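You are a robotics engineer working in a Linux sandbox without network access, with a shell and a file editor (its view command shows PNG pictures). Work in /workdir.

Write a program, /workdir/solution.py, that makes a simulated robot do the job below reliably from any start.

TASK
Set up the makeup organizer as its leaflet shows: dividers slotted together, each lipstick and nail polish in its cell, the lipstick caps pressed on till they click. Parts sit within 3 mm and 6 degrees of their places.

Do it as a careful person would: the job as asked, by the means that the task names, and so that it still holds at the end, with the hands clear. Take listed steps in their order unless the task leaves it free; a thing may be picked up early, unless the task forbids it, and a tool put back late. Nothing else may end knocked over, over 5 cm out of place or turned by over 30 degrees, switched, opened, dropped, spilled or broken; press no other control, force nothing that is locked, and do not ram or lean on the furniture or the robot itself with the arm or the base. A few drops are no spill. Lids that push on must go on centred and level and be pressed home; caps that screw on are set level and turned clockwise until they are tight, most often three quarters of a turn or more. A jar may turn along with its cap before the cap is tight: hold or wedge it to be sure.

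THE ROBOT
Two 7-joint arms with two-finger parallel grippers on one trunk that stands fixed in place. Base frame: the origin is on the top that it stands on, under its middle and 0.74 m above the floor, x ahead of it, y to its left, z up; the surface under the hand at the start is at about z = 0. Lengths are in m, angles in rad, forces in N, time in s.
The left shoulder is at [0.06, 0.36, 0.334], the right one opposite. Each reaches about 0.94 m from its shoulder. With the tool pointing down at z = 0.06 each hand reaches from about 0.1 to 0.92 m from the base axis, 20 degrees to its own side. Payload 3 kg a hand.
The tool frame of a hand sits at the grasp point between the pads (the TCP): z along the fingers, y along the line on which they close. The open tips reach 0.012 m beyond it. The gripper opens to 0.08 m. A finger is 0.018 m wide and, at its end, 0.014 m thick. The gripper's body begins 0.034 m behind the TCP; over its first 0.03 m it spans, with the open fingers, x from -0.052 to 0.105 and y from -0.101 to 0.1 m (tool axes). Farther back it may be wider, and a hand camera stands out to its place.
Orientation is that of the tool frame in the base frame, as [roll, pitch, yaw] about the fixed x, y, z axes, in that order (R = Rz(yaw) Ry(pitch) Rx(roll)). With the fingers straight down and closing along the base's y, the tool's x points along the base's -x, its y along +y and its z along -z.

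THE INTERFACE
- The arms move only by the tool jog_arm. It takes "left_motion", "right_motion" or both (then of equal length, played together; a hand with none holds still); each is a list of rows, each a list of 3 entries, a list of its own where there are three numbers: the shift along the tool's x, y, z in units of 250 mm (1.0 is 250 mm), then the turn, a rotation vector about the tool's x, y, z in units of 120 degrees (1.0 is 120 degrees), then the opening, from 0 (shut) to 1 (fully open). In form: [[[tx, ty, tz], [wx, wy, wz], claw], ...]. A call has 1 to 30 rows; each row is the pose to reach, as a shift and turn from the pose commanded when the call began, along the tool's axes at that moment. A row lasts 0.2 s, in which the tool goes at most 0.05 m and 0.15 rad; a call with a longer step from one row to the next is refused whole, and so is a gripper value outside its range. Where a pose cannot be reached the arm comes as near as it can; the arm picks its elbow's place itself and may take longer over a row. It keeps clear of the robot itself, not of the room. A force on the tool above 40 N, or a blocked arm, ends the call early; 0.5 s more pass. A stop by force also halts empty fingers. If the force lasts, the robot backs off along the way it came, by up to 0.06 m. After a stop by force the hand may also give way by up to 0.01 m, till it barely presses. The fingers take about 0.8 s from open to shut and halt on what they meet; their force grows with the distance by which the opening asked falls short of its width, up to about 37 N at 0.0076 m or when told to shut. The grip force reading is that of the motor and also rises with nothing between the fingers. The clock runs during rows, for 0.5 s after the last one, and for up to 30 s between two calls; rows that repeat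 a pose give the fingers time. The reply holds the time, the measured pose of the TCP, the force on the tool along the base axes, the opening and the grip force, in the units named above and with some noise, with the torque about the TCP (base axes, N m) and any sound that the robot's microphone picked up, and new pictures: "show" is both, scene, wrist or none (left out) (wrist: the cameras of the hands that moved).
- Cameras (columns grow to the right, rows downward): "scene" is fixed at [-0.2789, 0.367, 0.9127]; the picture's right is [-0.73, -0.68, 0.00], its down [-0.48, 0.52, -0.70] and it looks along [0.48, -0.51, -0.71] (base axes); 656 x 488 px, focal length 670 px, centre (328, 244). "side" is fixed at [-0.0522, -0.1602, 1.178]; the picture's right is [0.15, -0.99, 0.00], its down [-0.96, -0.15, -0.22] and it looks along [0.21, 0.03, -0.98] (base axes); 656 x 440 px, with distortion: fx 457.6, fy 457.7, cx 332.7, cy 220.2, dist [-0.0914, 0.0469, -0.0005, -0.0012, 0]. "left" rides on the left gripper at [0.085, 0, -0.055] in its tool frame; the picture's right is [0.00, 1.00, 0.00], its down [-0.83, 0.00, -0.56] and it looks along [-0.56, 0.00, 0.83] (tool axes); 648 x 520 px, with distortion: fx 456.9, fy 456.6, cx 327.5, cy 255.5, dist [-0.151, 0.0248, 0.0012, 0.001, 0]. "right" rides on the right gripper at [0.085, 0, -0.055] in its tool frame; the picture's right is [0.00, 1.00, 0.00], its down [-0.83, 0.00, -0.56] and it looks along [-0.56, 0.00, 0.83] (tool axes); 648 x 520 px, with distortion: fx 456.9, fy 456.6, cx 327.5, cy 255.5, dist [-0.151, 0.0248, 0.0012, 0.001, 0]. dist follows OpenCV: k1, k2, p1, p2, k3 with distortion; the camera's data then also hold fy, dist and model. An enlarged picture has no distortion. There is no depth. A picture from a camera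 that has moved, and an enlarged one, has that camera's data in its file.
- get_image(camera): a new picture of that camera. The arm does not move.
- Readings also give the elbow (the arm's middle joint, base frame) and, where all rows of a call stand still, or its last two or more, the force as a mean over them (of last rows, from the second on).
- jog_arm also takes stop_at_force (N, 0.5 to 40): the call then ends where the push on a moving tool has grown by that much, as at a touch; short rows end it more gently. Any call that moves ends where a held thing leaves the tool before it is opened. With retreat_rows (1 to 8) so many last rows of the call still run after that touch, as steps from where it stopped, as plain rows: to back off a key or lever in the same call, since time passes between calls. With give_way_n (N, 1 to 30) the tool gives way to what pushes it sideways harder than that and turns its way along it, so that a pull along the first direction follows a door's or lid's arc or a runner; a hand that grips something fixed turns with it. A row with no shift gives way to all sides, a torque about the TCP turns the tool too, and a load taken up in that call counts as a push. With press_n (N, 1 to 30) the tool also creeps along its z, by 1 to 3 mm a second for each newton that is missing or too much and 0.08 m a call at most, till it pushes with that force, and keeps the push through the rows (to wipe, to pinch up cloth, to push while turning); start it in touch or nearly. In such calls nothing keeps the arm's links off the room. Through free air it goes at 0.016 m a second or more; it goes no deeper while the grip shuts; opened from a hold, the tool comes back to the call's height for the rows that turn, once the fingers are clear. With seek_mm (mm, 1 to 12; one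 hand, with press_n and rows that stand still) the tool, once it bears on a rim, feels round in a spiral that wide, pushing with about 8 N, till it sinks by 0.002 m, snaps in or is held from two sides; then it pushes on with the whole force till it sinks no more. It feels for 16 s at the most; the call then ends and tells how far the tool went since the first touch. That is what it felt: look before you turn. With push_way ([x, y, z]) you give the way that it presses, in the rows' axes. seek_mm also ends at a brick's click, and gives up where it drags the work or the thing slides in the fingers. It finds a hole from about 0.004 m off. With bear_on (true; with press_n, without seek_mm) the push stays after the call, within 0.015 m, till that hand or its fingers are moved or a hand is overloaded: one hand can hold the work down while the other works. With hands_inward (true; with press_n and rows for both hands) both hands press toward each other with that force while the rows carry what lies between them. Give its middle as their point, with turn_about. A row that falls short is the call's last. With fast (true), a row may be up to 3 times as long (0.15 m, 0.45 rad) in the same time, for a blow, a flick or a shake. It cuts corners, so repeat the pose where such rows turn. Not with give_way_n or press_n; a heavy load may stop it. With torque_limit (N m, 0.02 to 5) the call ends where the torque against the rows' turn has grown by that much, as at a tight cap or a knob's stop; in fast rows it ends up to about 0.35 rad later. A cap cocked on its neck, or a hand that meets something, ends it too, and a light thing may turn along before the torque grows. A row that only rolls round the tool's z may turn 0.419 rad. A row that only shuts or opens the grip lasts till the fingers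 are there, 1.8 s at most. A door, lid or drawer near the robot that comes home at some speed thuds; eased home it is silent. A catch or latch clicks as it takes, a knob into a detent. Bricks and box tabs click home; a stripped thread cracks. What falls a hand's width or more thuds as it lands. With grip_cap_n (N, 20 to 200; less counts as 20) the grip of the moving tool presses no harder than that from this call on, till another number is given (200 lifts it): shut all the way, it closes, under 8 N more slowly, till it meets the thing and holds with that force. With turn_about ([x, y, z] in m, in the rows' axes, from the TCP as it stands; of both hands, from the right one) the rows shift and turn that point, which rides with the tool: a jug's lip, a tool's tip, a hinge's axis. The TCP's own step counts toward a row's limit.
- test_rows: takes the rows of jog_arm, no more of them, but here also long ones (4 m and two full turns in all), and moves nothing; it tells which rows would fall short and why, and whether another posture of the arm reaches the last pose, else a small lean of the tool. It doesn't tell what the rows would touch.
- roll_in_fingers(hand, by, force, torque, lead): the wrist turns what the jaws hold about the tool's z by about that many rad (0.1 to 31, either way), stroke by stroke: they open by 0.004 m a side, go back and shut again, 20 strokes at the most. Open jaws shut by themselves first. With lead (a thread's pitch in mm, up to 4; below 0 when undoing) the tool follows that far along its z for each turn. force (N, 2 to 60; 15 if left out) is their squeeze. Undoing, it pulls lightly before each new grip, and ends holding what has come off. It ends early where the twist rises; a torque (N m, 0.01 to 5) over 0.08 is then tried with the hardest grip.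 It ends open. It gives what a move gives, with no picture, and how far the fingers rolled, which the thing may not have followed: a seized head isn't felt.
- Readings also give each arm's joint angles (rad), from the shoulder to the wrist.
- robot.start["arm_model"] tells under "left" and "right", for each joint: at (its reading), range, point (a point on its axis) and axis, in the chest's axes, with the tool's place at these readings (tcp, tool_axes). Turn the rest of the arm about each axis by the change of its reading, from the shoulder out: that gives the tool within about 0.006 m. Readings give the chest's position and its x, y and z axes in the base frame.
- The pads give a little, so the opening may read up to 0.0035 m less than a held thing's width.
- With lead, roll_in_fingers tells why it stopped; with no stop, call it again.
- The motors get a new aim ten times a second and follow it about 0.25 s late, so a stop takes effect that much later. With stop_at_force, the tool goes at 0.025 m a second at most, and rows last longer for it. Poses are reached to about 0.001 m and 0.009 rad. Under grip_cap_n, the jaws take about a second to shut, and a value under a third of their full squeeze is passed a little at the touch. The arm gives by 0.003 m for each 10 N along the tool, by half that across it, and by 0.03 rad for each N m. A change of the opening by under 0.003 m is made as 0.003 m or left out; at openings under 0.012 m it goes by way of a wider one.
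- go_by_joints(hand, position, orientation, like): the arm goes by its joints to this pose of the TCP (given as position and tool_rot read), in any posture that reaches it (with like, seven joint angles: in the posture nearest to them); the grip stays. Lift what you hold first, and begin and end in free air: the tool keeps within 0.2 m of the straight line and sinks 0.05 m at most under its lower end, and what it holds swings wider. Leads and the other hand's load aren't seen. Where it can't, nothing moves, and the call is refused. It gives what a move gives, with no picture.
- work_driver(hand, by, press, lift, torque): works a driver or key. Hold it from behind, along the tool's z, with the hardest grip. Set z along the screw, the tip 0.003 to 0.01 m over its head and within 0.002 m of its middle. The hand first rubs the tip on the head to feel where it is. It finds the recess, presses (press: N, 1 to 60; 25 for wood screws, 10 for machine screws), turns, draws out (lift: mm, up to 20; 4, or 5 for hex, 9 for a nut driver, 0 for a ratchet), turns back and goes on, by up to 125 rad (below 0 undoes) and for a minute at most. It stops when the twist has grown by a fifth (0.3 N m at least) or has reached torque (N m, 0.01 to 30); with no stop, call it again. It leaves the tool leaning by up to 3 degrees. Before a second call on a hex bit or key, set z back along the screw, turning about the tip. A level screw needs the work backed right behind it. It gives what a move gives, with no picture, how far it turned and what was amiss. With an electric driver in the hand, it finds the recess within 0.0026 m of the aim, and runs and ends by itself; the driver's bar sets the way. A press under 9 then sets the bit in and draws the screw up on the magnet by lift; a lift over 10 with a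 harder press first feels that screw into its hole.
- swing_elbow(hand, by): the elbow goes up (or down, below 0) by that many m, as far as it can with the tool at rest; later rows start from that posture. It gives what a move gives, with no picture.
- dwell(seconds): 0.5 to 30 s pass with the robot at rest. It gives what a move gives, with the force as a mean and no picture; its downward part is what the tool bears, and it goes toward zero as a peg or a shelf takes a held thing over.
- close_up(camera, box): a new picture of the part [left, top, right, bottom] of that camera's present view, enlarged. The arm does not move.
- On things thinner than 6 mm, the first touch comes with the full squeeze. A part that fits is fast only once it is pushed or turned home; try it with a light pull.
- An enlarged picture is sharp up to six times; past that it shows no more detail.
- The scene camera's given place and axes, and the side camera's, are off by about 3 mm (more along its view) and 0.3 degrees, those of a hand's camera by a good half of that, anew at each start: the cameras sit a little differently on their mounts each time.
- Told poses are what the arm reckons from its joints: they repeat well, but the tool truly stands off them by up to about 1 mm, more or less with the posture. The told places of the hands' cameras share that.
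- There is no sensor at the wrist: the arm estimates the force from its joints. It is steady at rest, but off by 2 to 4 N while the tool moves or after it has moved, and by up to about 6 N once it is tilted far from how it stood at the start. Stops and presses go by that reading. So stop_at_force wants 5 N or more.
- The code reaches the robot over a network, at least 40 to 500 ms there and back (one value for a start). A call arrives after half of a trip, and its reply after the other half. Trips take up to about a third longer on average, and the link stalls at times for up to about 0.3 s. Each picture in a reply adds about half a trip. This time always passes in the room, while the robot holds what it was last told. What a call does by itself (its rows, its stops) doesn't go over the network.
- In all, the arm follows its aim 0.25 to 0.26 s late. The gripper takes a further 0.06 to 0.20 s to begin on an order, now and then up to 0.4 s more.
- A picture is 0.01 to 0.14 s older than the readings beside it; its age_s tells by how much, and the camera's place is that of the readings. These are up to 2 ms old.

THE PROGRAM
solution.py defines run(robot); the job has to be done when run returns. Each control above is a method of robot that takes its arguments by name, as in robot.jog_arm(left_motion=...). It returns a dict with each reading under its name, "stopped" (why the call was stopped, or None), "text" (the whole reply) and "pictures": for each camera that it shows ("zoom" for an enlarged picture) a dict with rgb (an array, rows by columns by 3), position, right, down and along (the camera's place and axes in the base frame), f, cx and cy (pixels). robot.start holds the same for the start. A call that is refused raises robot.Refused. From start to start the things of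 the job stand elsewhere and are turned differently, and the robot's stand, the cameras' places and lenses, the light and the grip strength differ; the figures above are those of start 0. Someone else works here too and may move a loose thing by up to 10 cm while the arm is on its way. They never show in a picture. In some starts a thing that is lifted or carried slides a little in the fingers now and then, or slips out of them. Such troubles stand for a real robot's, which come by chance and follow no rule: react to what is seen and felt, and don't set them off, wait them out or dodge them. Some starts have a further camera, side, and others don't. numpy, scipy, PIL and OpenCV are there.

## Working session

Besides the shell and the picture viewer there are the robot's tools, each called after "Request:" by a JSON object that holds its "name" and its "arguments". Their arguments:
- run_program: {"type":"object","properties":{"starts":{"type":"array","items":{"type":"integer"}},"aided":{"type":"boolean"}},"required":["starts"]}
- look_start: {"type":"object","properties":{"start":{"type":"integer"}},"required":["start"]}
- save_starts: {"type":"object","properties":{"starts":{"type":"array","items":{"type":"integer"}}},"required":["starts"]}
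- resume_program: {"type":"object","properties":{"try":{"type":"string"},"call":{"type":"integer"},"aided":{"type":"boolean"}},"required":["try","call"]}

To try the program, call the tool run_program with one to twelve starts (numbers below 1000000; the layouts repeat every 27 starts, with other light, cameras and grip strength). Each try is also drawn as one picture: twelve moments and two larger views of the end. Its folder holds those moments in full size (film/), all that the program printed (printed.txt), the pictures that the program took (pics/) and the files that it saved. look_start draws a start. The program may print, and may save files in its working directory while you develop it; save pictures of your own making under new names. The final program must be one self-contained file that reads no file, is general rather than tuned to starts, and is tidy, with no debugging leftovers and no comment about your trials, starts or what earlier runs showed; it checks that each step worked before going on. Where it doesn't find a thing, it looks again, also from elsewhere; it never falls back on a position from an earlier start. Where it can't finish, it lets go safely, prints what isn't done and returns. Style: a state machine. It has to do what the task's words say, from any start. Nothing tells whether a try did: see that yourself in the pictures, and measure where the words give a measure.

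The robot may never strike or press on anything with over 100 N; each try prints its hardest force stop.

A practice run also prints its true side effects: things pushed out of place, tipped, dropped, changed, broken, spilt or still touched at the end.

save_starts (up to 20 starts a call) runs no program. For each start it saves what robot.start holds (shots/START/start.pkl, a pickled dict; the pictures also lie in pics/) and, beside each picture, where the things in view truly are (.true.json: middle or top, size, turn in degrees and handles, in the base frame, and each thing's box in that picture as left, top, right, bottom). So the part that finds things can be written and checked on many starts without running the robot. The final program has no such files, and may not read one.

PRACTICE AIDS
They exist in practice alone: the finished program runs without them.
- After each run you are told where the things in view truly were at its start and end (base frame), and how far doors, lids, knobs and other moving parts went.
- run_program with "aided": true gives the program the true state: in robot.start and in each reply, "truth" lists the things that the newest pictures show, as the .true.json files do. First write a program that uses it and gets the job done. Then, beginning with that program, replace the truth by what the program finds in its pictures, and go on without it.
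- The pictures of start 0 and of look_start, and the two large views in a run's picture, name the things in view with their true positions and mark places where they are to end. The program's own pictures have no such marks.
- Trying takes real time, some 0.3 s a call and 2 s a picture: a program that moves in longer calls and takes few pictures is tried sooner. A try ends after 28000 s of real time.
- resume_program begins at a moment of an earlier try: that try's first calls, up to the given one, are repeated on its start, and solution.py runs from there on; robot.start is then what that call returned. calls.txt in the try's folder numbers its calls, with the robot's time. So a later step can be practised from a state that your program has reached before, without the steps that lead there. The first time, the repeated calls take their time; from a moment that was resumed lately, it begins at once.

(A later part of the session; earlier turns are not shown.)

```bash
cd /workdir/dev; cat src/e_see.py
```

```text
# ---------------------------------------------------------------- pictures

# The hue in degrees, the saturation and the brightness of each material, all against the green mat.
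PALETTE = {
    RED: ((-10, 10), (0.3, 9), (-9, 9)),
    PINK: ((14, 35), (0.3, 1.2), (-1.3, 9)),
    ORANGE: ((-55, -15), (0.36, 9), (-1.5, 9)),
    PURPLE: ((41, 76), (0.2, 9), (-9, 9)),
    GOLD: ((-84, -55), (0.3, 9), (-9, 9)),
    BLACK: ((-200, 200), (-9, 0.55), (-9, -0.85)),
    WOOD: ((-50, -14), (0.26, 0.95), (-9, 0.3)),
    DARK_WOOD: ((-35, 20), (0.15, 0.5), (-9, -0.25)),
    WHITE: ((-15, 50), (0.055, 0.25), (-0.75, 9)),
    LABEL: ((8, 36), (0.15, 0.55), (-9, -0.4))}


def between(values, bounds, softness):
    return np.clip(np.minimum(values - bounds[0], bounds[1] - values) / softness + 0.5, 0, 1)


def sample(image, pixels, method=cv2.INTER_LINEAR):
    """The values of an image at pixels; beyond its edges they are zero."""
    flat = np.clip(pixels.reshape(-1, 2), -10, 2000).astype(np.float32)
    padded = np.zeros((math.ceil(len(flat) / 1024) * 1024 or 1024, 2), np.float32)
    padded[:len(flat)] = flat
    values = cv2.remap(image, padded.reshape(-1, 1024, 2), None, method, borderMode=cv2.BORDER_CONSTANT)
    return values.reshape(len(padded), -1)[:len(flat)].reshape(pixels.shape[:-1] + image.shape[2:])


class View:
    """A picture from a hand's camera.

    The camera's place is reckoned from the tool's, so that what it sees and where the hand goes agree.
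    For each pixel, `free` tells how far the sight is not blocked by the robot itself.
    """

    FAR = 20.0

    def __init__(self, data, arm, robot_balls):
        self.arm, self.tool = arm, arm.pose
        self.focal = np.array([data["f"], data.get("fy") or data["f"]])
        self.centre = np.array([data["cx"], data["cy"]])
        self.distortion = np.zeros(5) if data.get("dist") is None else np.array(data["dist"], float)
        smooth = cv2.GaussianBlur(np.ascontiguousarray(data["rgb"]).astype(np.float32), (0, 0), 0.7) + 8
        light = smooth.mean(2, keepdims=True)
        self.tones = np.sqrt(np.concatenate([light, 9 * smooth * 80 / light], 2))
        self.size = np.array(smooth.shape[1::-1])
        self.free = np.full(smooth.shape[:2], self.FAR, np.float32)
        self.hide_balls(robot_balls)
        self.hide_fingers(arm.gap, 2 * MM if arm.load is None else 0)
        cv2.rectangle(self.free, (0, 0), self.size - 1, 0, 5)
        self.shares = self.sort_colours(np.log(smooth))

    def mat_tint(self, tints):
        """The mat's colour in this picture. A camera learns it from the table just in front of the robot."""
        rows, columns = np.nonzero(self.free[::6, ::6] == self.FAR)
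        few = tints[6 * rows, 6 * columns]
        if self.arm.mat_tint is None:
            ground = self.at_height(6 * np.column_stack([columns, rows]), 0)
            self.arm.mat_tint = np.median(few[(abs(ground[:, X] - 0.27) < 0.17) & (abs(ground[:, Y]) < 0.6)], 0)
        green = few[norm(few[:, :2] - self.arm.mat_tint[:2]) < 0.04]
        return np.median(green, 0) if len(green) > 200 else self.arm.mat_tint

    def sort_colours(self, logs):
        """For each material, from 0 to 255, whether a pixel has its colour."""
        tints = np.dstack([logs[..., 0] - logs[..., 1], logs[..., 2] - logs[..., 1], logs.mean(2)])
        red, blue, light = cv2.split(tints - self.mat_tint(tints))
        hue, saturation = np.degrees(np.arctan2(blue, red)), np.hypot(red, blue)
        shares = {material: between(hue, hues, 5) * between(saturation, strengths, 0.04) * between(light, lights, 0.2)
                  for material, (hues, strengths, lights) in PALETTE.items()}
        shares[MAT] = between(saturation, (-9, 0.05), 0.03) * between(light, (-1.1, 9), 0.3)
        return {material: (255 * share).astype(np.uint8) for material, share in shares.items()}

    def share(self, material, pixels):
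        return sample(self.shares[material], pixels) / np.float32(255)

    def over_mat(self):
        """Which pixels lie within the convex hull of the mat and show nothing of the robot."""
        clear = self.free == self.FAR
        green = cv2.erode(((self.shares[MAT] > 200) & clear).astype(np.uint8), np.ones((5, 5)))
        _, labels, stats, _ = cv2.connectedComponentsWithStats(green)
        hull = ((stats[:, cv2.CC_STAT_AREA] > 1500)[labels] & (green > 0)).astype(np.uint8)
        if hull.any():
            cv2.fillConvexPoly(hull, cv2.convexHull(cv2.findNonZero(hull)), 1)
        return clear & (hull > 0)

    def is_free(self, pixels, distances):
        return sample(self.free, pixels, cv2.INTER_NEAREST) > distances

    def shows(self, points):
        points = np.atleast_2d(points)
        return self.is_free(self.project(points), norm(points - self.eye))

    @property
    def pose(self):
        return self.tool @ CAMERA_MOUNT @ self.arm.mount_error

    @property
    def eye(self):
        return self.pose[:3, 3]

    def project(self, points):
        pose = self.pose
        local = (points - pose[:3, 3]) @ pose[:3, :3]
        flat = local[..., :2] / np.maximum(local[..., 2:], 1e-3)
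        x, y = flat[..., 0], flat[..., 1]
        k1, k2, p1, p2, k3 = self.distortion
        square = x * x + y * y
        held = np.minimum(square, 1.5)
        scale = 1 + held * (k1 + held * (k2 + held * k3))
        bent = np.stack([x * scale + 2 * p1 * x * y + p2 * (square + 2 * x * x),
                         y * scale + p1 * (square + 2 * y * y) + 2 * p2 * x * y], -1)
        return np.where((square < 4)[..., None], bent, 10 * flat) * self.focal + self.centre

    def rays(self, pixels):
        flat = ((np.asarray(pixels, float) - self.centre) / self.focal).reshape(-1, 1, 2)
        if self.distortion.any() and len(flat):
            flat = cv2.undistortPointsIter(flat, np.eye(3), self.distortion, None, None, (1, 8, 0))
        return unit(np.column_stack([flat[:, 0], np.ones(len(flat))])) @ self.pose[:3, :3].T

    def at_height(self, pixels, height):
        rays = self.rays(pixels)
        return self.eye + rays * ((height - self.eye[Z]) / np.minimum(rays[:, Z], -1e-3))[:, None]

    def pixel_size(self, point):
        return norm(point - self.eye) / self.focal[0]

    def hide(self, points, distance=0.0):
        outline = cv2.convexHull(np.clip(self.project(points), -5000, 5000).round().astype(np.int32))
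        cv2.fillConvexPoly(self.free, outline, distance)

    def hide_balls(self, balls):
        pose = self.pose
        rim = rot(Z, np.arange(10) * math.pi / 5)[..., X] @ pose[:3, :3].T
        balls = balls[(balls[:, :3] - pose[:3, 3]) @ pose[:3, Z] > balls[:, 3] + 0.03]
        distances = norm(balls[:, :3] - pose[:3, 3]) - balls[:, 3]
        for k in np.argsort(-distances):
            self.hide(balls[k, :3] + rim * balls[k, 3] * 1.1, distances[k])

    def hide_fingers(self, gap, margin):
        for side in (-1, 1):
            inner = side * (gap / 2 - margin)
            for box in ([(-0.012, inner, -0.013), (0.012, side * (gap / 2 + 0.019), 0.014)],
                        [(-0.013, side * (gap / 2 + 0.001), -0.04), (0.013, side * (gap / 2 + 0.029), -0.006)]):
                self.hide(apply(self.tool, box_corners(np.array([box]))))


COARSE_PIXEL, SWELLING = 0.22 * MM, 0.12 * MM


class Outline:
    """The edges of a thing that a view shows, each with how the picture changes across it."""

    STEP = 0.5

    def __init__(self, thing, view, others, reach):
        self.view = view
        eye = view.eye
        pixel = view.pixel_size(thing.middle)
        points, directions, insets = thing.shape.edges(apply(inverse(thing.pose), eye),
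                                                       max(4 * pixel, thing.shape.radius / 50))
        placed = apply(thing.pose, points)
        pixels = view.project(placed)
        along = view.project(apply(thing.pose, points + 1e-4 * directions)) - pixels
        keep = view.shows(placed) & (norm(along) > 0.25e-4 / pixel)
        points, placed, pixels, along = (points + insets)[keep], placed[keep], pixels[keep], along[keep]
        things, normals = [thing] + others, unit(along)[:, ::-1] * (1, -1)
        visible = cast_all(things, eye, unit(placed - eye))[0] > norm(placed - eye) - 0.4 * MM
        (depth, material, face), (depth_after, material_after, face_after) = (
            cast_all(things, eye, view.rays(pixels + side * 0.2 * normals)) for side in (-1, 1))
        steps_back = abs(depth - depth_after) > 2 * MM
        keep = visible & ((material != material_after) | (face != face_after) | steps_back)
        self.points, self.normals = points[keep], normals[keep]
        self.pixels = view.project(apply(thing.pose, self.points))
        self.swelling = (np.sign(depth_after - depth) * steps_back)[keep] / pixel
        self.trust = min(1, pixel / COARSE_PIXEL) ** 3 / 4
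        self.leeway = max(0.75, 0.18 * MM / pixel)
        self.offsets = np.arange(-round(reach) - 2, round(reach) + 2.1, self.STEP)
        self.strength = self.edge_strength(norm(placed[keep] - eye))

    def edge_strength(self, distances):
        along = self.normals[:, ::-1] * (1, -1)
        steps = np.concatenate([self.offsets[:1] - self.STEP, self.offsets, self.offsets[-1:] + self.STEP])
        line = self.pixels[:, None] + steps[:, None] * self.normals[:, None]
        tones = sum(sample(self.view.tones, line + k * along[:, None]) for k in (-1.5, 0, 1.5)) / 3
        change = norm(tones[:, 2:] - tones[:, :-2]) * self.view.is_free(line[:, 1:-1], distances[:, None])
        return change ** 2 / (change.max(1, keepdims=True) ** 2 + 0.35 ** 2)

    def travel(self, pose):
        """How far each point lies along its normal with the thing at another pose, in pixels."""
        return ((self.view.project(apply(pose, self.points)) - self.pixels) * self.normals).sum(1)

    def pull(self, travel, width):
        """For each point, the way to the edge near it and how much that edge counts."""
        away = self.offsets - travel[:, None]
        weights = self.strength ** 1.5 * np.exp(-0.5 * (away / width) ** 2)
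        total = weights.sum(1) + 1e-9
        return (weights * away).sum(1) / total, total / (total + 0.3)

    def support(self, travel):
        """For each point, from 0 to 1, whether the picture has an edge right there."""
        return (self.strength * (abs(self.offsets - travel[:, None]) <= self.leeway)).max(1)


def fit_edges(thing, views, others, spread, frame=None, reach=2.5 * MM):
    """Move a thing till its edges lie on those in the views, and tell the share of them that do.

    The spread says how far it may be off along and about the frame's axes. A seventh number lets the whole outline
    swell or shrink a little, so that its blur is not taken for distance. The thing keeps how sure the six are.
    """
    frame = shift(*thing.middle) if frame is None else frame
    start = inverse(frame) @ thing.pose
    spread, twist = np.append(spread, SWELLING), np.zeros(6)
    pixel = min(view.pixel_size(thing.middle) for view in views)
    for search in (max(reach / pixel, 3), 3):
        outlines = [Outline(thing, view, others, search * pixel / view.pixel_size(thing.middle)) for view in views]
        outlines = [outline for outline in outlines if len(outline.points) > 5]
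        if not outlines:
            return 0.0
        nudged = [frame @ twist_pose(twist + step) @ start for step in 1e-5 * np.eye(6)]
        slopes = [np.column_stack([outline.travel(pose) / 1e-5 for pose in nudged] + [outline.swelling])
                  for outline in outlines]
        change = np.zeros(7)
        for width in np.repeat(np.geomspace(search / 2, 1.0, 6), 3):
            information, push = np.diag(spread ** -2), -(np.append(twist, 0) + change) / spread ** 2
            for outline, slope in zip(outlines, slopes):
                way, weight = outline.pull(slope @ change, width)
                weighted = slope.T * weight * outline.trust
                information += weighted @ slope
                push += weighted @ way
            change += np.linalg.solve(information, push) * min(2.0, 1 + 1 / width ** 2)
        twist += change[:6]
        thing.pose = frame @ twist_pose(twist) @ start
    thing.covariance = np.linalg.inv(information)[:6, :6]
    support = np.concatenate([outline.support(slope @ change) for outline, slope in zip(outlines, slopes)])
    upright = np.concatenate([abs(outline.normals[:, X]) > 0.7 for outline in outlines])
    return np.mean([support[these].sum() / max(4, these.sum()) for these in (upright, ~upright)])


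class Likeness:
    """How much better a view's colours agree with a thing than with what lies behind it."""

    def __init__(self, thing, view, others, grid):
        self.view, self.main = view, thing.shape.materials[0]
        eye, middle = view.eye, thing.middle
        sideways = unit(np.cross(middle - eye, (0.8, 0.6, 0)))
        steps = np.linspace(-1.2, 1.2, grid) * thing.shape.radius
        points = middle + steps[:, None, None] * sideways + steps[:, None] * unit(np.cross(middle - eye, sideways))
        rays = unit(points - eye).reshape(-1, 3)
        depth, materials, _ = thing.cast(eye, rays)
        inside = np.isfinite(depth)
        around = cv2.erode(np.minimum(depth, 9).reshape(grid, grid), np.ones((grid // 20 * 2 + 1,) * 2)).ravel()
        keep = around < 9
        rays, inside, materials = rays[keep], inside[keep], materials[keep]
        depth = np.where(inside, depth[keep], around[keep])
        depth_behind, behind, _ = cast_all(others, eye, rays)
        stands_out = (behind != materials) & ~((behind == DARK_WOOD) & (materials == WOOD))
        keep = np.where(inside, (depth < depth_behind + 1 * MM) & stands_out, behind == MAT)
        self.whole = max(1, inside.sum())
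        self.points = (eye + rays * depth[:, None])[keep]
        self.materials, self.behind = np.where(inside, materials, -1)[keep], behind[keep]

    def scores(self, shifts=np.zeros((1, 3))):
        """For each shift of the thing, the evidence for it and the most that there could be."""
        view = self.view
        points = self.points + shifts[:, None]
        pixels = view.project(points)
        shown = view.is_free(pixels, norm(points - view.eye))
        evidence = np.zeros(shown.shape)
        for material, behind in set(zip(self.materials, self.behind)):
            these = (self.materials == material) & (self.behind == behind)
            if material < 0:
                evidence[:, these] = -view.share(self.main, pixels[:, these])
            else:
                own = view.share(material, pixels[:, these])
                bare = np.maximum(view.share(MAT, pixels[:, these]), view.share(behind, pixels[:, these]))
                evidence[:, these] = 0.1 + 0.9 * own - 1.1 * (1 - own) * bare
        return (evidence * shown).sum(1), shown[:, self.materials >= 0].sum(1)


def judge(thing, views, others):
    """How well the views agree with a thing, from -1 to 1, and how many whole sights of it they add up to."""
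    evidence = possible = sights = 0
    for view in views:
        likeness = Likeness(thing, view, others, 51)
        scores, most = likeness.scores(shift_grid(2.5 * view.pixel_size(thing.middle), 1))
        best = scores.argmax()
        evidence, possible, sights = evidence + scores[best], possible + most[best], sights + most[best] / likeness.whole
    return evidence / max(1, possible), sights


def shift_grid(reach, count):
    steps = np.linspace(-reach, reach, 2 * count + 1)
    return np.array([(x, y, 0) for x in steps for y in steps])


def match_colours(thing, views, others, poses, shifts, grid=41):
    """Put a thing at the best of these poses, each tried with all the shifts."""
    best = (-np.inf, thing.pose)
    for thing.pose in poses:
        scores = sum(Likeness(thing, view, others, grid).scores(shifts)[0] for view in views) - norm(shifts)
        if scores.max() > best[0]:
            best = (scores.max(), shift(*shifts[scores.argmax()]) @ thing.pose)
    thing.pose = best[1]
```

```bash
cd /workdir/dev; cat src/f_find.py
```

```text
# ---------------------------------------------------------------- finding the things

ON_TABLE = (4 * MM, 4 * MM, 0.6 * MM, 0.2 * DEG, 0.2 * DEG, 4 * DEG)
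IN_SLOT = (0.3 * MM, 0.3 * MM, 0.6 * MM, 0.4 * DEG, 0.4 * DEG, 0.2 * DEG)
UNCALIBRATED = np.repeat([5 * MM, 1 * DEG], 3)
CLEAR_LIKENESS, FAIR_LIKENESS, POOR_LIKENESS = 0.6, 0.33, 0.1
SHARP_FIT, FAIR_FIT = 0.72, 0.42
IN_HAND = (0.8 * MM, 0.5 * MM, 0.7 * MM, 0.3 * DEG, 1 * DEG, 0.4 * DEG)
SLIPS = sorted((0.012 * slide + 0.02 * abs(across) + 0.006 * abs(swing), slide * MM, across * MM, swing * DEG)
               for slide in (0, 2, 4, 6, 8.5, 11) for across in (0, -2, 2)
               for swing in (0, -3, 3, -6, 6, -10, 10, -15, 15, -20, 20, -26, 26))
RACK_SLOTS = [shift(y=y * MM, z=SEAT[RACK]) for y in (60, 20, -20, -60)]


def showing(thing, views):
    """The views that hold some of a thing, those with the most of it first."""
    counts = [view.shows(thing.skin[::7]).sum() for view in views]
    return [views[k] for k in np.argsort(counts, kind="stable")[::-1] if counts[k]]


class Table:
    """Everything on the table, kept up to date with the pictures."""

    def __init__(self):
        self.leaflet, self.tray, self.rack = Thing(LEAFLET), Thing(TRAY), Thing(RACK)
        dividers = [Thing(LONG), Thing(SHORT), Thing(SHORT), Thing(SHORT)]
        for divider, slot in zip(dividers, RACK_SLOTS):
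            divider.base, divider.local = self.rack, slot
        self.parts = dividers + [Thing(kind, None if kind == CAP else colour)
                                 for kind in (POLISH, LIPSTICK, CAP) for colour in COLOURS]

    @property
    def things(self):
        return [self.leaflet, self.tray, self.rack] + self.parts

    def known(self, *but):
        return [thing for thing in self.things if thing.pose is not None and thing not in but]

    def lost(self):
        return [thing for thing in self.things if thing.local is None]

    def riders(self, base):
        return [thing for thing in self.parts if thing.base is base]

    def update(self, views):
        """Check all that is believed against new views, and look for what is lost or has come into view."""
        unseen = [thing for thing in self.things
                  if thing.pose is not None and thing.base is None and not self.review(thing, views)]
        for thing in self.lost():
            self.find(thing, views)
        for thing in unseen:
            if thing in self.parts:
                self.find_moved(thing, views)

    def review(self, thing, views):
        """Follow a thing that is not quite where it was, or give it up for lost. Tells whether it was in view."""
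        views = showing(thing, views)
        likeness, sights = judge(thing, views, self.known(thing))
        if sights < 0.4:
            return False
        if likeness < FAIR_LIKENESS:
            believed = thing.pose
            better, sights = self.settle(thing, views, 8 * MM)
            if better < max(FAIR_LIKENESS, likeness + 0.15) or sights < 0.4:
                thing.pose = believed
                if likeness < POOR_LIKENESS:
                    thing.lose()
        return True

    def measure(self, thing, views):
        """Measure a thing that rests near its believed pose. Tells the share of its edges that were found."""
        thing.level()
        start, others, best = thing.pose, self.known(thing), (0.0, 0.0, thing.pose)
        if thing.is_divider and thing.base is self.tray:
            return fit_edges(thing, views, others, IN_SLOT, reach=1 * MM) if views else 0.0
        reach = max(2.5 * MM, 0.04 * thing.shape.radius)
        for x, y in ((0, 0), (0, 1), (0, -1), (1, 0), (-1, 0)) if views else ():
            thing.pose = shift(*rot(Z, heading(start[:3, X])) @ (x * reach, y * reach, 0)) @ start
            support = fit_edges(thing, views, others, ON_TABLE, reach=reach)
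            best = max(best, (support - 0.04 * abs(x + y), support, thing.pose), key=lambda fit: fit[0])
            if best[0] > SHARP_FIT:
                break
        _, support, thing.pose = best
        return support

    def measure_held(self, thing, view):
        """Measure how a thing sits in the fingers, where it may have swung or slid. Tells how sharp the fit is."""
        tool, others = thing.base.pose, self.known(thing)
        down = -tool[Z, :3] * (1, 0, 1)
        best = (0.0, 0.0, thing.hold)
        for doubt, slide, across, swing in SLIPS:
            if best[0] > 0.85 - doubt:
                break
            thing.local = shift(*down * slide + np.cross(down, (0, across, 0))) @ turn(Y, swing) @ thing.hold
            support = fit_edges(thing, [view], others, IN_HAND, tool, 1.5 * MM)
            best = max(best, (support - doubt - 0.06 * (doubt > 0), support, thing.local), key=lambda fit: fit[0])
        score, support, thing.local = best
        if score < support:
            thing.hold = thing.local
        return support

    def find_mouth(self, cap, view):
        """Turn a cap's pose the right way round: its open end is a dark disc in a bright ring."""
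        length = cap.shape.bounds[1, Z]
        facing = unit(view.eye - cap.middle) @ cap.pose[:3, Z]
        rings = apply(cap.pose @ shift(z=length * (facing > 0)),
                      np.multiply.outer((2 * MM, 4 * MM, 6 * MM, 10.3 * MM), rot(Z, CIRCLE)[..., X]))
        ways = rings[-1] - view.eye
        in_sight = view.shows(rings[-1]) & (cast_all(self.known(cap), view.eye, unit(ways))[0] > norm(ways) - 3 * MM)
        if abs(facing) > 0.35 and in_sight.mean() > 0.8:
            light = sample(view.tones, view.project(rings))[..., 0] ** 2
            if (np.median(light[:-1]) < 0.62 * np.median(light[-1])) == (facing > 0):
                cap.pose = cap.pose @ shift(z=length) @ turn(Y, math.pi)
            cap.mouth_known = True

    def find_front(self, views):
        """Turn the tray's pose the right way round, by its label and its slots."""
        tray, others, fits = self.tray, self.known(self.tray), []
        for pose in tray.spun((0, 180)):
            fits.append([0, pose])
            for view in views:
                tray.pose = pose
                fits[-1][0] += fit_edges(tray, [view], others, UNCALIBRATED, reach=5 * MM)
        tray.pose = max(fits, key=lambda fit: fit[0])[1]

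    def settle(self, thing, views, reach):
        """Measure a thing that may be some way from its believed pose, and judge the result."""
        others = self.known(thing)
        spins = [0] if thing.is_round and thing.stands else [0, -4, 4, -8, 8]
        match_colours(thing, views[:3], others, thing.spun(spins), shift_grid(reach, 4))
        self.measure(thing, views)
        return judge(thing, views, others)

    def find(self, thing, views):
        if thing is self.leaflet:
            return self.find_leaflet(views)
        whole = thing.with_riders(self.riders(thing)) if self.riders(thing) else thing
        thing.pose = self.search(whole, views, self.patches(thing, views), FAIR_LIKENESS)
        if thing is self.tray and thing.pose is not None and thing.last_seen is not None:
            thing.pose = max(thing.spun((0, 180)), key=lambda pose: pose[:3, X] @ thing.last_seen[:3, X])
        thing.mouth_known = False
        return thing.pose is not None

    def find_moved(self, thing, views):
        believed = thing.pose
        patches = [patch for patch in self.patches(thing, views) if norm(patch[0] - thing.middle) < 0.13]
        thing.pose = None
        found = self.search(thing, views, patches, 0.5)
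        thing.pose = believed if found is None else found
        thing.mouth_known &= found is None

    def find_leaflet(self, views):
        leaflet = self.leaflet
        leaflet.pose = shift(0.5, 0, 0) @ turn(Y, 30 * DEG)
        for reach, count, turns in ((0.3, 12, (-10, 0, 10)), (0.03, 5, range(-9, 10, 3)), (0.006, 3, (-1, 0, 1))):
            match_colours(leaflet, views, [], leaflet.spun(turns), shift_grid(reach, count), 25)
        fit_edges(leaflet, views, [], ON_TABLE, reach=8 * MM)
        likeness, sights = judge(leaflet, views, [])
        if likeness < FAIR_LIKENESS or sights < 0.3:
            leaflet.pose = None
        return leaflet.pose is not None

    def patches(self, thing, views):
        """Places on the mat with a thing's colour and no known thing to account for it, the widest first."""
        material, stride, found = thing.shape.materials[0], 3, []
        alike = [other for other in self.known() if other.kind in (LEAFLET, RACK, LONG, SHORT)
                 or material in other.shape.materials or material in (WOOD, DARK_WOOD)]
        for view in views:
            coloured = view.shares[material][::stride, ::stride] > 128
            mask = np.zeros(coloured.shape, np.uint8)
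            region = view.free == view.FAR if thing.kind == CAP else view.over_mat
            rows, columns = np.nonzero(coloured & region[::stride, ::stride])
            pixels = np.column_stack([columns, rows]) * stride
            for offset in ((0, 0), (4, 4), (-4, -4), (4, -4), (-4, 4)):
                pixels = pixels[cast_all(alike, view.eye, view.rays(pixels + offset))[1] == MAT]
            mask[pixels[:, 1] // stride, pixels[:, 0] // stride] = 1
            mask = cv2.morphologyEx(mask, cv2.MORPH_CLOSE, np.ones((3, 3)))
            _, _, stats, centres = cv2.connectedComponentsWithStats(mask)
            places = view.at_height(centres[1:] * stride, min(thing.shape.middle[Z], 0.025))
            areas = stats[1:, cv2.CC_STAT_AREA] * (stride * view.pixel_size(places)) ** 2
            found += [(area, place, view) for area, place in zip(areas / thing.shape.radius ** 2, places)
                      if 0.04 < area < 8]
        return [patch[1:] for patch in sorted(found, key=lambda patch: -patch[0])]

    def search(self, thing, views, patches, least):
        """The pose near one of the patches at which the thing agrees best with the views, or None."""
        others, radius = self.known(), thing.shape.radius
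        best = (least, None)
        for poses, (place, view) in itertools.product(thing.resting_poses(), patches[:5]):
            seeing = [view] + [other for other in views if other is not view and other.shows(place)[0]]
            match_colours(thing, seeing[:2], others, [shift(*place[:2]) @ pose for pose in poses],
                          shift_grid(0.55 * radius, 6), 25 if radius < 0.06 else 41)
            likeness, sights = self.settle(thing, seeing, 0.12 * radius)
            if likeness > best[0] and sights > 0.55:
                best = (likeness, thing.pose)
                if likeness > CLEAR_LIKENESS:
                    break
        thing.pose = None
        return best[1]


MOUNT_SPREAD = np.repeat([2 * MM, 0.3 * DEG], 3)
POSTURE_SPREAD = np.repeat([0.35 * MM, 0.06 * DEG], 3)


def calibrate(arm, views, table):
    """Work out from views of the tray how a camera sits on its hand. Tells how far the views disagree."""
    tray, others = table.tray, table.known(table.tray)
    tray.level()
    for reach in (5 * MM, 2 * MM):
        start, frame = tray.pose, shift(*tray.middle)
        weights = np.concatenate([MOUNT_SPREAD, (0.01, 0.01, 0.4 * MM, 0.1 * DEG, 0.1 * DEG, 5 * DEG)]) ** -2
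        normal, push = np.diag(weights), -weights * np.r_[twist_between(np.eye(4), arm.mount_error), np.zeros(6)]
        sightings = []
        for view in views:
            tray.pose = start
            if fit_edges(tray, [view], others, UNCALIBRATED, reach=reach) > 0.4:
                seen = twist_between(frame, tray.pose @ inverse(start) @ frame)
                weight = np.linalg.inv(tray.covariance + np.diag(POSTURE_SPREAD ** 2))
                slope = np.hstack([-adjoint(inverse(frame) @ view.pose), np.eye(6)])
                normal, push = normal + slope.T @ weight @ slope, push + slope.T @ weight @ seen
                sightings.append((slope, seen))
        errors = np.linalg.solve(normal, push)
        arm.mount_error = arm.mount_error @ twist_pose(errors[:6])
        tray.pose = frame @ twist_pose(errors[6:]) @ inverse(frame) @ start
    if len(sightings) < max(4, len(views) - 1):
        return np.inf
    return max(norm((slope @ errors - seen)[:2]) for slope, seen in sightings)
```

```bash
cd /workdir/dev; cat src/g_plan.py
```

```text
# ---------------------------------------------------------------- where the parts belong, and how to get them there

COLUMNS = dict(zip(COLOURS, (-60, -20, 20, 60)))
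CAP_SEAT, CAP_LOOSE = 35.8 * MM, 10 * MM
TOLERANCE = {LONG: (2.2 * MM, 3 * DEG), SHORT: (2.2 * MM, 4 * DEG), LIPSTICK: (2.2 * MM, 4 * DEG),
             POLISH: (2.2 * MM, 4.5 * DEG), CAP: (9 * MM, 10 * DEG)}


class Place:
    """A place in the tray, whose label is at -y. A cap's place is on the lipstick in that cell."""

    def __init__(self, table, kind, colour, x, y, yaws):
        self.table, self.kind, self.colour = table, kind, colour
        self.local, self.yaws = shift(x * MM, y * MM, SEAT[TRAY]), yaws
        self.parts = [part for part in table.parts if part.kind == kind and part.colour in (None, colour)]
        self.lipstick = next((part for part in table.parts
                              if kind == CAP and (part.kind, part.colour) == (LIPSTICK, colour)), None)
        self.release_height = CAP_LOOSE if kind == CAP else 0
        self.name = "cap of the " + self.lipstick.name if kind == CAP else self.parts[0].name

    def poses(self):
        seat = self.table.tray.pose @ self.local
        if self.kind == CAP:
            seat = make_pose(apply(self.lipstick.pose, (0, 0, CAP_SEAT)), seat[:3, :3])
        return [seat @ turn(Z, yaw) for yaw in self.yaws]

    def nearest_pose(self, thing):
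        """The pose in this place that a thing gets to with the least turn."""
        pose = min(self.poses(), key=lambda pose: norm(twist_between(pose, thing.pose)[3:]))
        return pose @ turn(Z, twist_between(pose, thing.pose)[5]) if thing.is_round else pose

    def miss(self, thing):
        """How far a thing is from this place: its middle in metres, and its turn in radians."""
        pose = self.nearest_pose(thing)
        return norm(thing.middle - apply(pose, thing.shape.middle)), norm(twist_between(pose, thing.pose)[3:])

    def occupant(self):
        tray = self.table.tray
        if tray.pose is None or (self.kind == CAP and self.lipstick.base is not tray):
            return None
        return next((part for part in self.parts if part.base is tray and part in self.table.parts
                     and (np.array(self.miss(part)) < TOLERANCE[self.kind]).all()), None)

    def is_done(self):
        return self.lipstick.kind == CAPPED if self.kind == CAP else self.occupant() is not None


def leaflet_places(table):
    """The places in the order of the leaflet's steps."""
    return ([Place(table, LONG, None, 0, -4, (0, math.pi))]
            + [Place(table, SHORT, None, x, 0, (math.pi / 2,)) for x in (0, -40, 40)]
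            + [Place(table, LIPSTICK, colour, x, -20, CIRCLE) for colour, x in COLUMNS.items()]
            + [Place(table, CAP, colour, x, -20, CIRCLE) for colour, x in COLUMNS.items()]
            + [Place(table, POLISH, colour, x, 16, CIRCLE[::6]) for colour, x in COLUMNS.items()])


HOVER = 0.085
PITCHES = np.radians([0, 12, -12, 25, -25, 38, -38, 46, 52])
RELEASE_PLAY = 7 * MM
TABLE_MARGIN = 2.5 * MM
EASY_POSTURE = 0.25

# Where the fingers may take each kind: towards the camera and up from the foot, the width there (all mm), the cost.
GRIPS = {LONG: [(20, 28, 4, 0), (-20, 28, 4, 0.6), (58, 28, 4, 0.8)], SHORT: [(-18, 28, 4, 0), (18, 28, 4, 0.5)],
         LIPSTICK: [(0, 53, 17.8, 0), (0, 29, 23.6, 0.3)], POLISH: [(0, 65, 17.4, 0), (0, 53, 17.4, 0.3)],
         CAPPED: [(0, 63, 24, 0), (0, 29, 24, 0.3)],
         CAP: [(0, 27, 23.7, 0), (0, 17, 23.7, 0.2), (0, 7, 23.7, 0.4)]}

Grasp = collections.namedtuple("Grasp", "cost thing pose hold width opening")
Reach = collections.namedtuple("Reach", "cost arm pose joints")
Pick = collections.namedtuple("Pick", "cost grasp reach")


def tightness(gap):
    return 80 * max(0, 0.009 - gap)


def tilt(pose):
    """The angle between a tool and straight down."""
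    return math.acos(np.clip(-pose[Z, Z], -1, 1))


def around(balls, point, distance=0.3):
    return balls[norm(balls[:, :3] - point) < distance + balls[:, 3]]


def grip_frames(thing):
    """The most upright tool poses that take a thing, each with the width and the cost."""
    pose, found = thing.pose, []
    if thing.is_divider:
        lines = [side * pose[:3, Y] for side in (-1, 1) if abs(pose[Z, Y]) < 0.75]
    elif abs(pose[Z, Z]) > 0.995:
        lines = rot(Z, CIRCLE + heading(pose[:3, X]))[..., X]
    else:
        lines = [side * unit(np.cross(pose[:3, Z], (0, 0, 1))) for side in (-1, 1)]
    for closing in lines:
        down = unit(closing * closing[Z] - (0, 0, 1))
        axes = np.column_stack([np.cross(closing, down), closing, down])
        side = np.sign(axes[:, X] @ pose[:3, X])
        found += [(make_pose(apply(pose, (side * x * MM, 0, z * MM)), axes), width * MM, cost)
                  for x, z, width, cost in GRIPS[thing.kind]]
    return found


class Planner:
    """Chooses how to take a thing and where to let go of it. It holds for one state of the table."""

    def __init__(self, room, shunned):
        self.room, self.table, self.shunned = room, room.table, shunned
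        self.reaches, self.puts = {}, {}

    def reach(self, arm, pose):
        """How an arm comes straight down to a tool pose, or None."""
        key = (arm.name, *pose.round(3).ravel())
        if key not in self.reaches:
            self.reaches[key] = self.room.best_posture(arm, [above(pose, HOVER), pose], shun=self.shunned)
        return self.reaches[key] and Reach(self.reaches[key][0], arm, pose, self.reaches[key][1])

    def grasps(self, thing, *ignored):
        """The grasps that the surroundings leave room for, the best first."""
        room, own, found = self.room, thing.balls(), []
        balls = around(room.obstacles(*ignored), thing.middle)
        for (frame, width, cost), pitch in itertools.product(grip_frames(thing), PITCHES):
            pose = frame @ turn(Y, pitch)
            rise = max(0, TABLE_MARGIN - room.hand_height(pose, width + 0.02))
            pose = above(pose, rise)
            if rise > 6.5 * MM or box_gap(hand_boxes(width + 3 * MM), pose, own) < 0.8 * MM:
                continue
            gap, opening = max((room.hand_gap(pose, width + play, balls), width + play) for play in (0.009, 0.018))
            hold = inverse(pose) @ thing.pose
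            if thing.is_round:
                hold = hold @ turn(Z, heading(hold[Y, :3]) - math.pi / 2)
            if gap > 2 * MM:
                found.append(Grasp(cost + 0.5 * abs(pitch) + tightness(gap), thing, pose, hold, width, opening))
        return sorted(found, key=lambda grasp: grasp.cost)

    def picks(self, grasps, bound=lambda: np.inf):
        """The grasps that an arm can reach, for as long as they may cost less than the bound."""
        for grasp in grasps:
            if grasp.cost + EASY_POSTURE > bound():
                return
            for arm in self.room.arms:
                reach = self.reach(arm, grasp.pose)
                if reach and grasp.cost + reach.cost < bound():
                    yield Pick(grasp.cost + reach.cost, grasp, reach)

    def put(self, arm, grasp, goals, least_gap):
        """The easiest way to bring a held thing to one of the goals, or None."""
        room, opening, options, best = self.room, grasp.width + RELEASE_PLAY, [], None
        poses = [goal @ inverse(grasp.hold) for goal in goals]
        if tilt(poses[0]) > 55 * DEG or room.hand_height(poses[0], opening) < TABLE_MARGIN - 1 * MM:
            return None
        balls = around(room.obstacles(grasp.thing), goals[0][:3, 3])
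        for pose in poses:
            gap = room.hand_gap(pose, opening, balls)
            if gap > least_gap:
                options.append((tightness(gap) + tilt(pose), pose))
        for cost, pose in sorted(options, key=lambda option: option[0]):
            if best and cost + EASY_POSTURE > best.cost:
                break
            reach = self.reach(arm, pose)
            if reach and (best is None or cost + reach.cost < best.cost):
                best = reach._replace(cost=cost + reach.cost)
        return best

    def put_in(self, arm, grasp, place):
        key = (arm.name, place, *grasp.hold.round(3).ravel())
        if key not in self.puts:
            goals = [above(pose, place.release_height) for pose in place.poses()]
            self.puts[key] = self.put(arm, grasp, goals, 1.2 * MM)
        return self.puts[key]

    def direct_pick(self, things, place, good_enough=0.0):
        """The best pick from which one of the things can go straight to the place, or None."""
        best = Pick(np.inf, None, None)
        grasps = sorted((grasp for thing in things for grasp in self.grasps(thing)), key=lambda grasp: grasp.cost)
        grasps = [grasp for grasp in grasps if tilt(place.poses()[0] @ inverse(grasp.hold)) < 55 * DEG]
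        for pick in self.picks(grasps, lambda: best.cost - EASY_POSTURE if best.cost > good_enough else 0):
            put = self.put_in(pick.reach.arm, pick.grasp, place)
            if put and pick.cost + put.cost < best.cost:
                best = pick._replace(cost=pick.cost + put.cost)
        return best if best.grasp else None

    def free_spots(self, thing):
        """Open places on the table, the best first."""
        spots = np.array([(x, y) for x in np.arange(0.2, 0.58, 0.025) for y in np.arange(-0.55, 0.4, 0.025)])
        balls = self.room.obstacles(thing)
        balls = balls[balls[:, Z] < 0.2][::5]
        space = np.array([(norm(balls[:, :2] - spot) - balls[:, 3]).min() for spot in spots]) - thing.shape.radius
        score = np.minimum(space, 0.08) - 0.08 * norm(spots - (0.36, -0.05))
        score[space < 0.015] = -np.inf
        found = []
        while len(found) < 5 and np.isfinite(score.max()):
            found.append(spots[score.argmax()])
            score[norm(spots - found[-1]) < 0.12] = -np.inf
        return found

    def set_downs(self, arm, grasp):
        """Ways to put a held thing down on an open place: standing if it can be, else lying in one of many turns."""
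        thing = grasp.thing
        lying = [] if thing.is_divider else [turn(axis, side * math.pi / 2) for axis in (Y, X) for side in (-1, 1)]
        for way, spot in itertools.product([np.eye(4)] + lying, self.free_spots(thing)):
            goals = [shift(*spot) @ thing.set_down(turn(Z, yaw) @ way) for yaw in CIRCLE]
            for group in [goals] if way[Z, Z] > 0.5 else [goals[k:k + 3] for k in range(0, len(goals), 3)]:
                put = abs(way[Z, Y]) < 0.5 or not thing.is_round
                put = put and self.put(arm, grasp, group, 4 * MM)
                if put:
                    yield put

    def put_aside(self, arm, grasp, place):
        """Where to put down a thing that cannot go to its place as it is held, and how much that helps (0 to 2)."""
        thing, best = grasp.thing, (-1, None)
        believed = thing.base, thing.local
        for put in itertools.islice(self.set_downs(arm, grasp), 16):
            if place is None:
                return 2, put
            thing.put_on(None, put.pose @ grasp.hold)
            if self.direct_pick([thing], place, np.inf):
                best = (2, put)
            elif best[0] < 1:
                best = max(best, (int(thing.pose[Z, Z] > 0.95 or self.can_stand_up(thing)), put), key=lambda b: b[0])
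            thing.base, thing.local = believed
            if best[0] == 2:
                break
        return best

    def can_stand_up(self, thing):
        return any(True for _ in self.picks([grasp for grasp in self.grasps(thing) if self.stands_up(grasp)]))

    def stands_up(self, grasp):
        return self.room.hand_height(inverse(grasp.hold), grasp.opening) > TABLE_MARGIN - 1 * MM

    def relay_pick(self, things, place):
        """The best pick from which one of the things can be put down where it is easier to take, or None."""
        best, tried = (-1, None), collections.Counter()
        grasps = [grasp._replace(cost=grasp.cost + (0 if self.stands_up(grasp) else 1.5))
                  for thing in things for grasp in self.grasps(thing)]
        picks = list(itertools.islice(self.picks(sorted(grasps, key=lambda grasp: grasp.cost)), 40))
        for pick in sorted(picks, key=lambda pick: pick.cost):
            sort = (pick.reach.arm, round(pick.grasp.hold[Z, Z], 1), round(pick.grasp.hold[X, Z], 1))
            tried[sort] += 1
            if tried[sort] == 1 and len(tried) <= 5:
                best = max(best, (self.put_aside(pick.reach.arm, pick.grasp, place)[0], pick), key=lambda b: b[0])
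                if best[0] == 2:
                    break
        return best[1]

    def clearing_pick(self, things):
        """A pick that takes away a part that stands in the way of one of the things, or None."""
        pairs = [(norm(part.middle - thing.middle), thing, part) for thing in things for part in self.table.parts
                 if part is not thing and part.base is None and part.pose is not None]
        for must_free in (True, False):
            for distance, thing, part in sorted(pairs, key=lambda pair: pair[0]):
                if distance < 0.13 and (not must_free or any(True for _ in self.picks(self.grasps(thing, part)))):
                    pick = self.relay_pick([part], None)
                    if pick:
                        return pick
        return None
```

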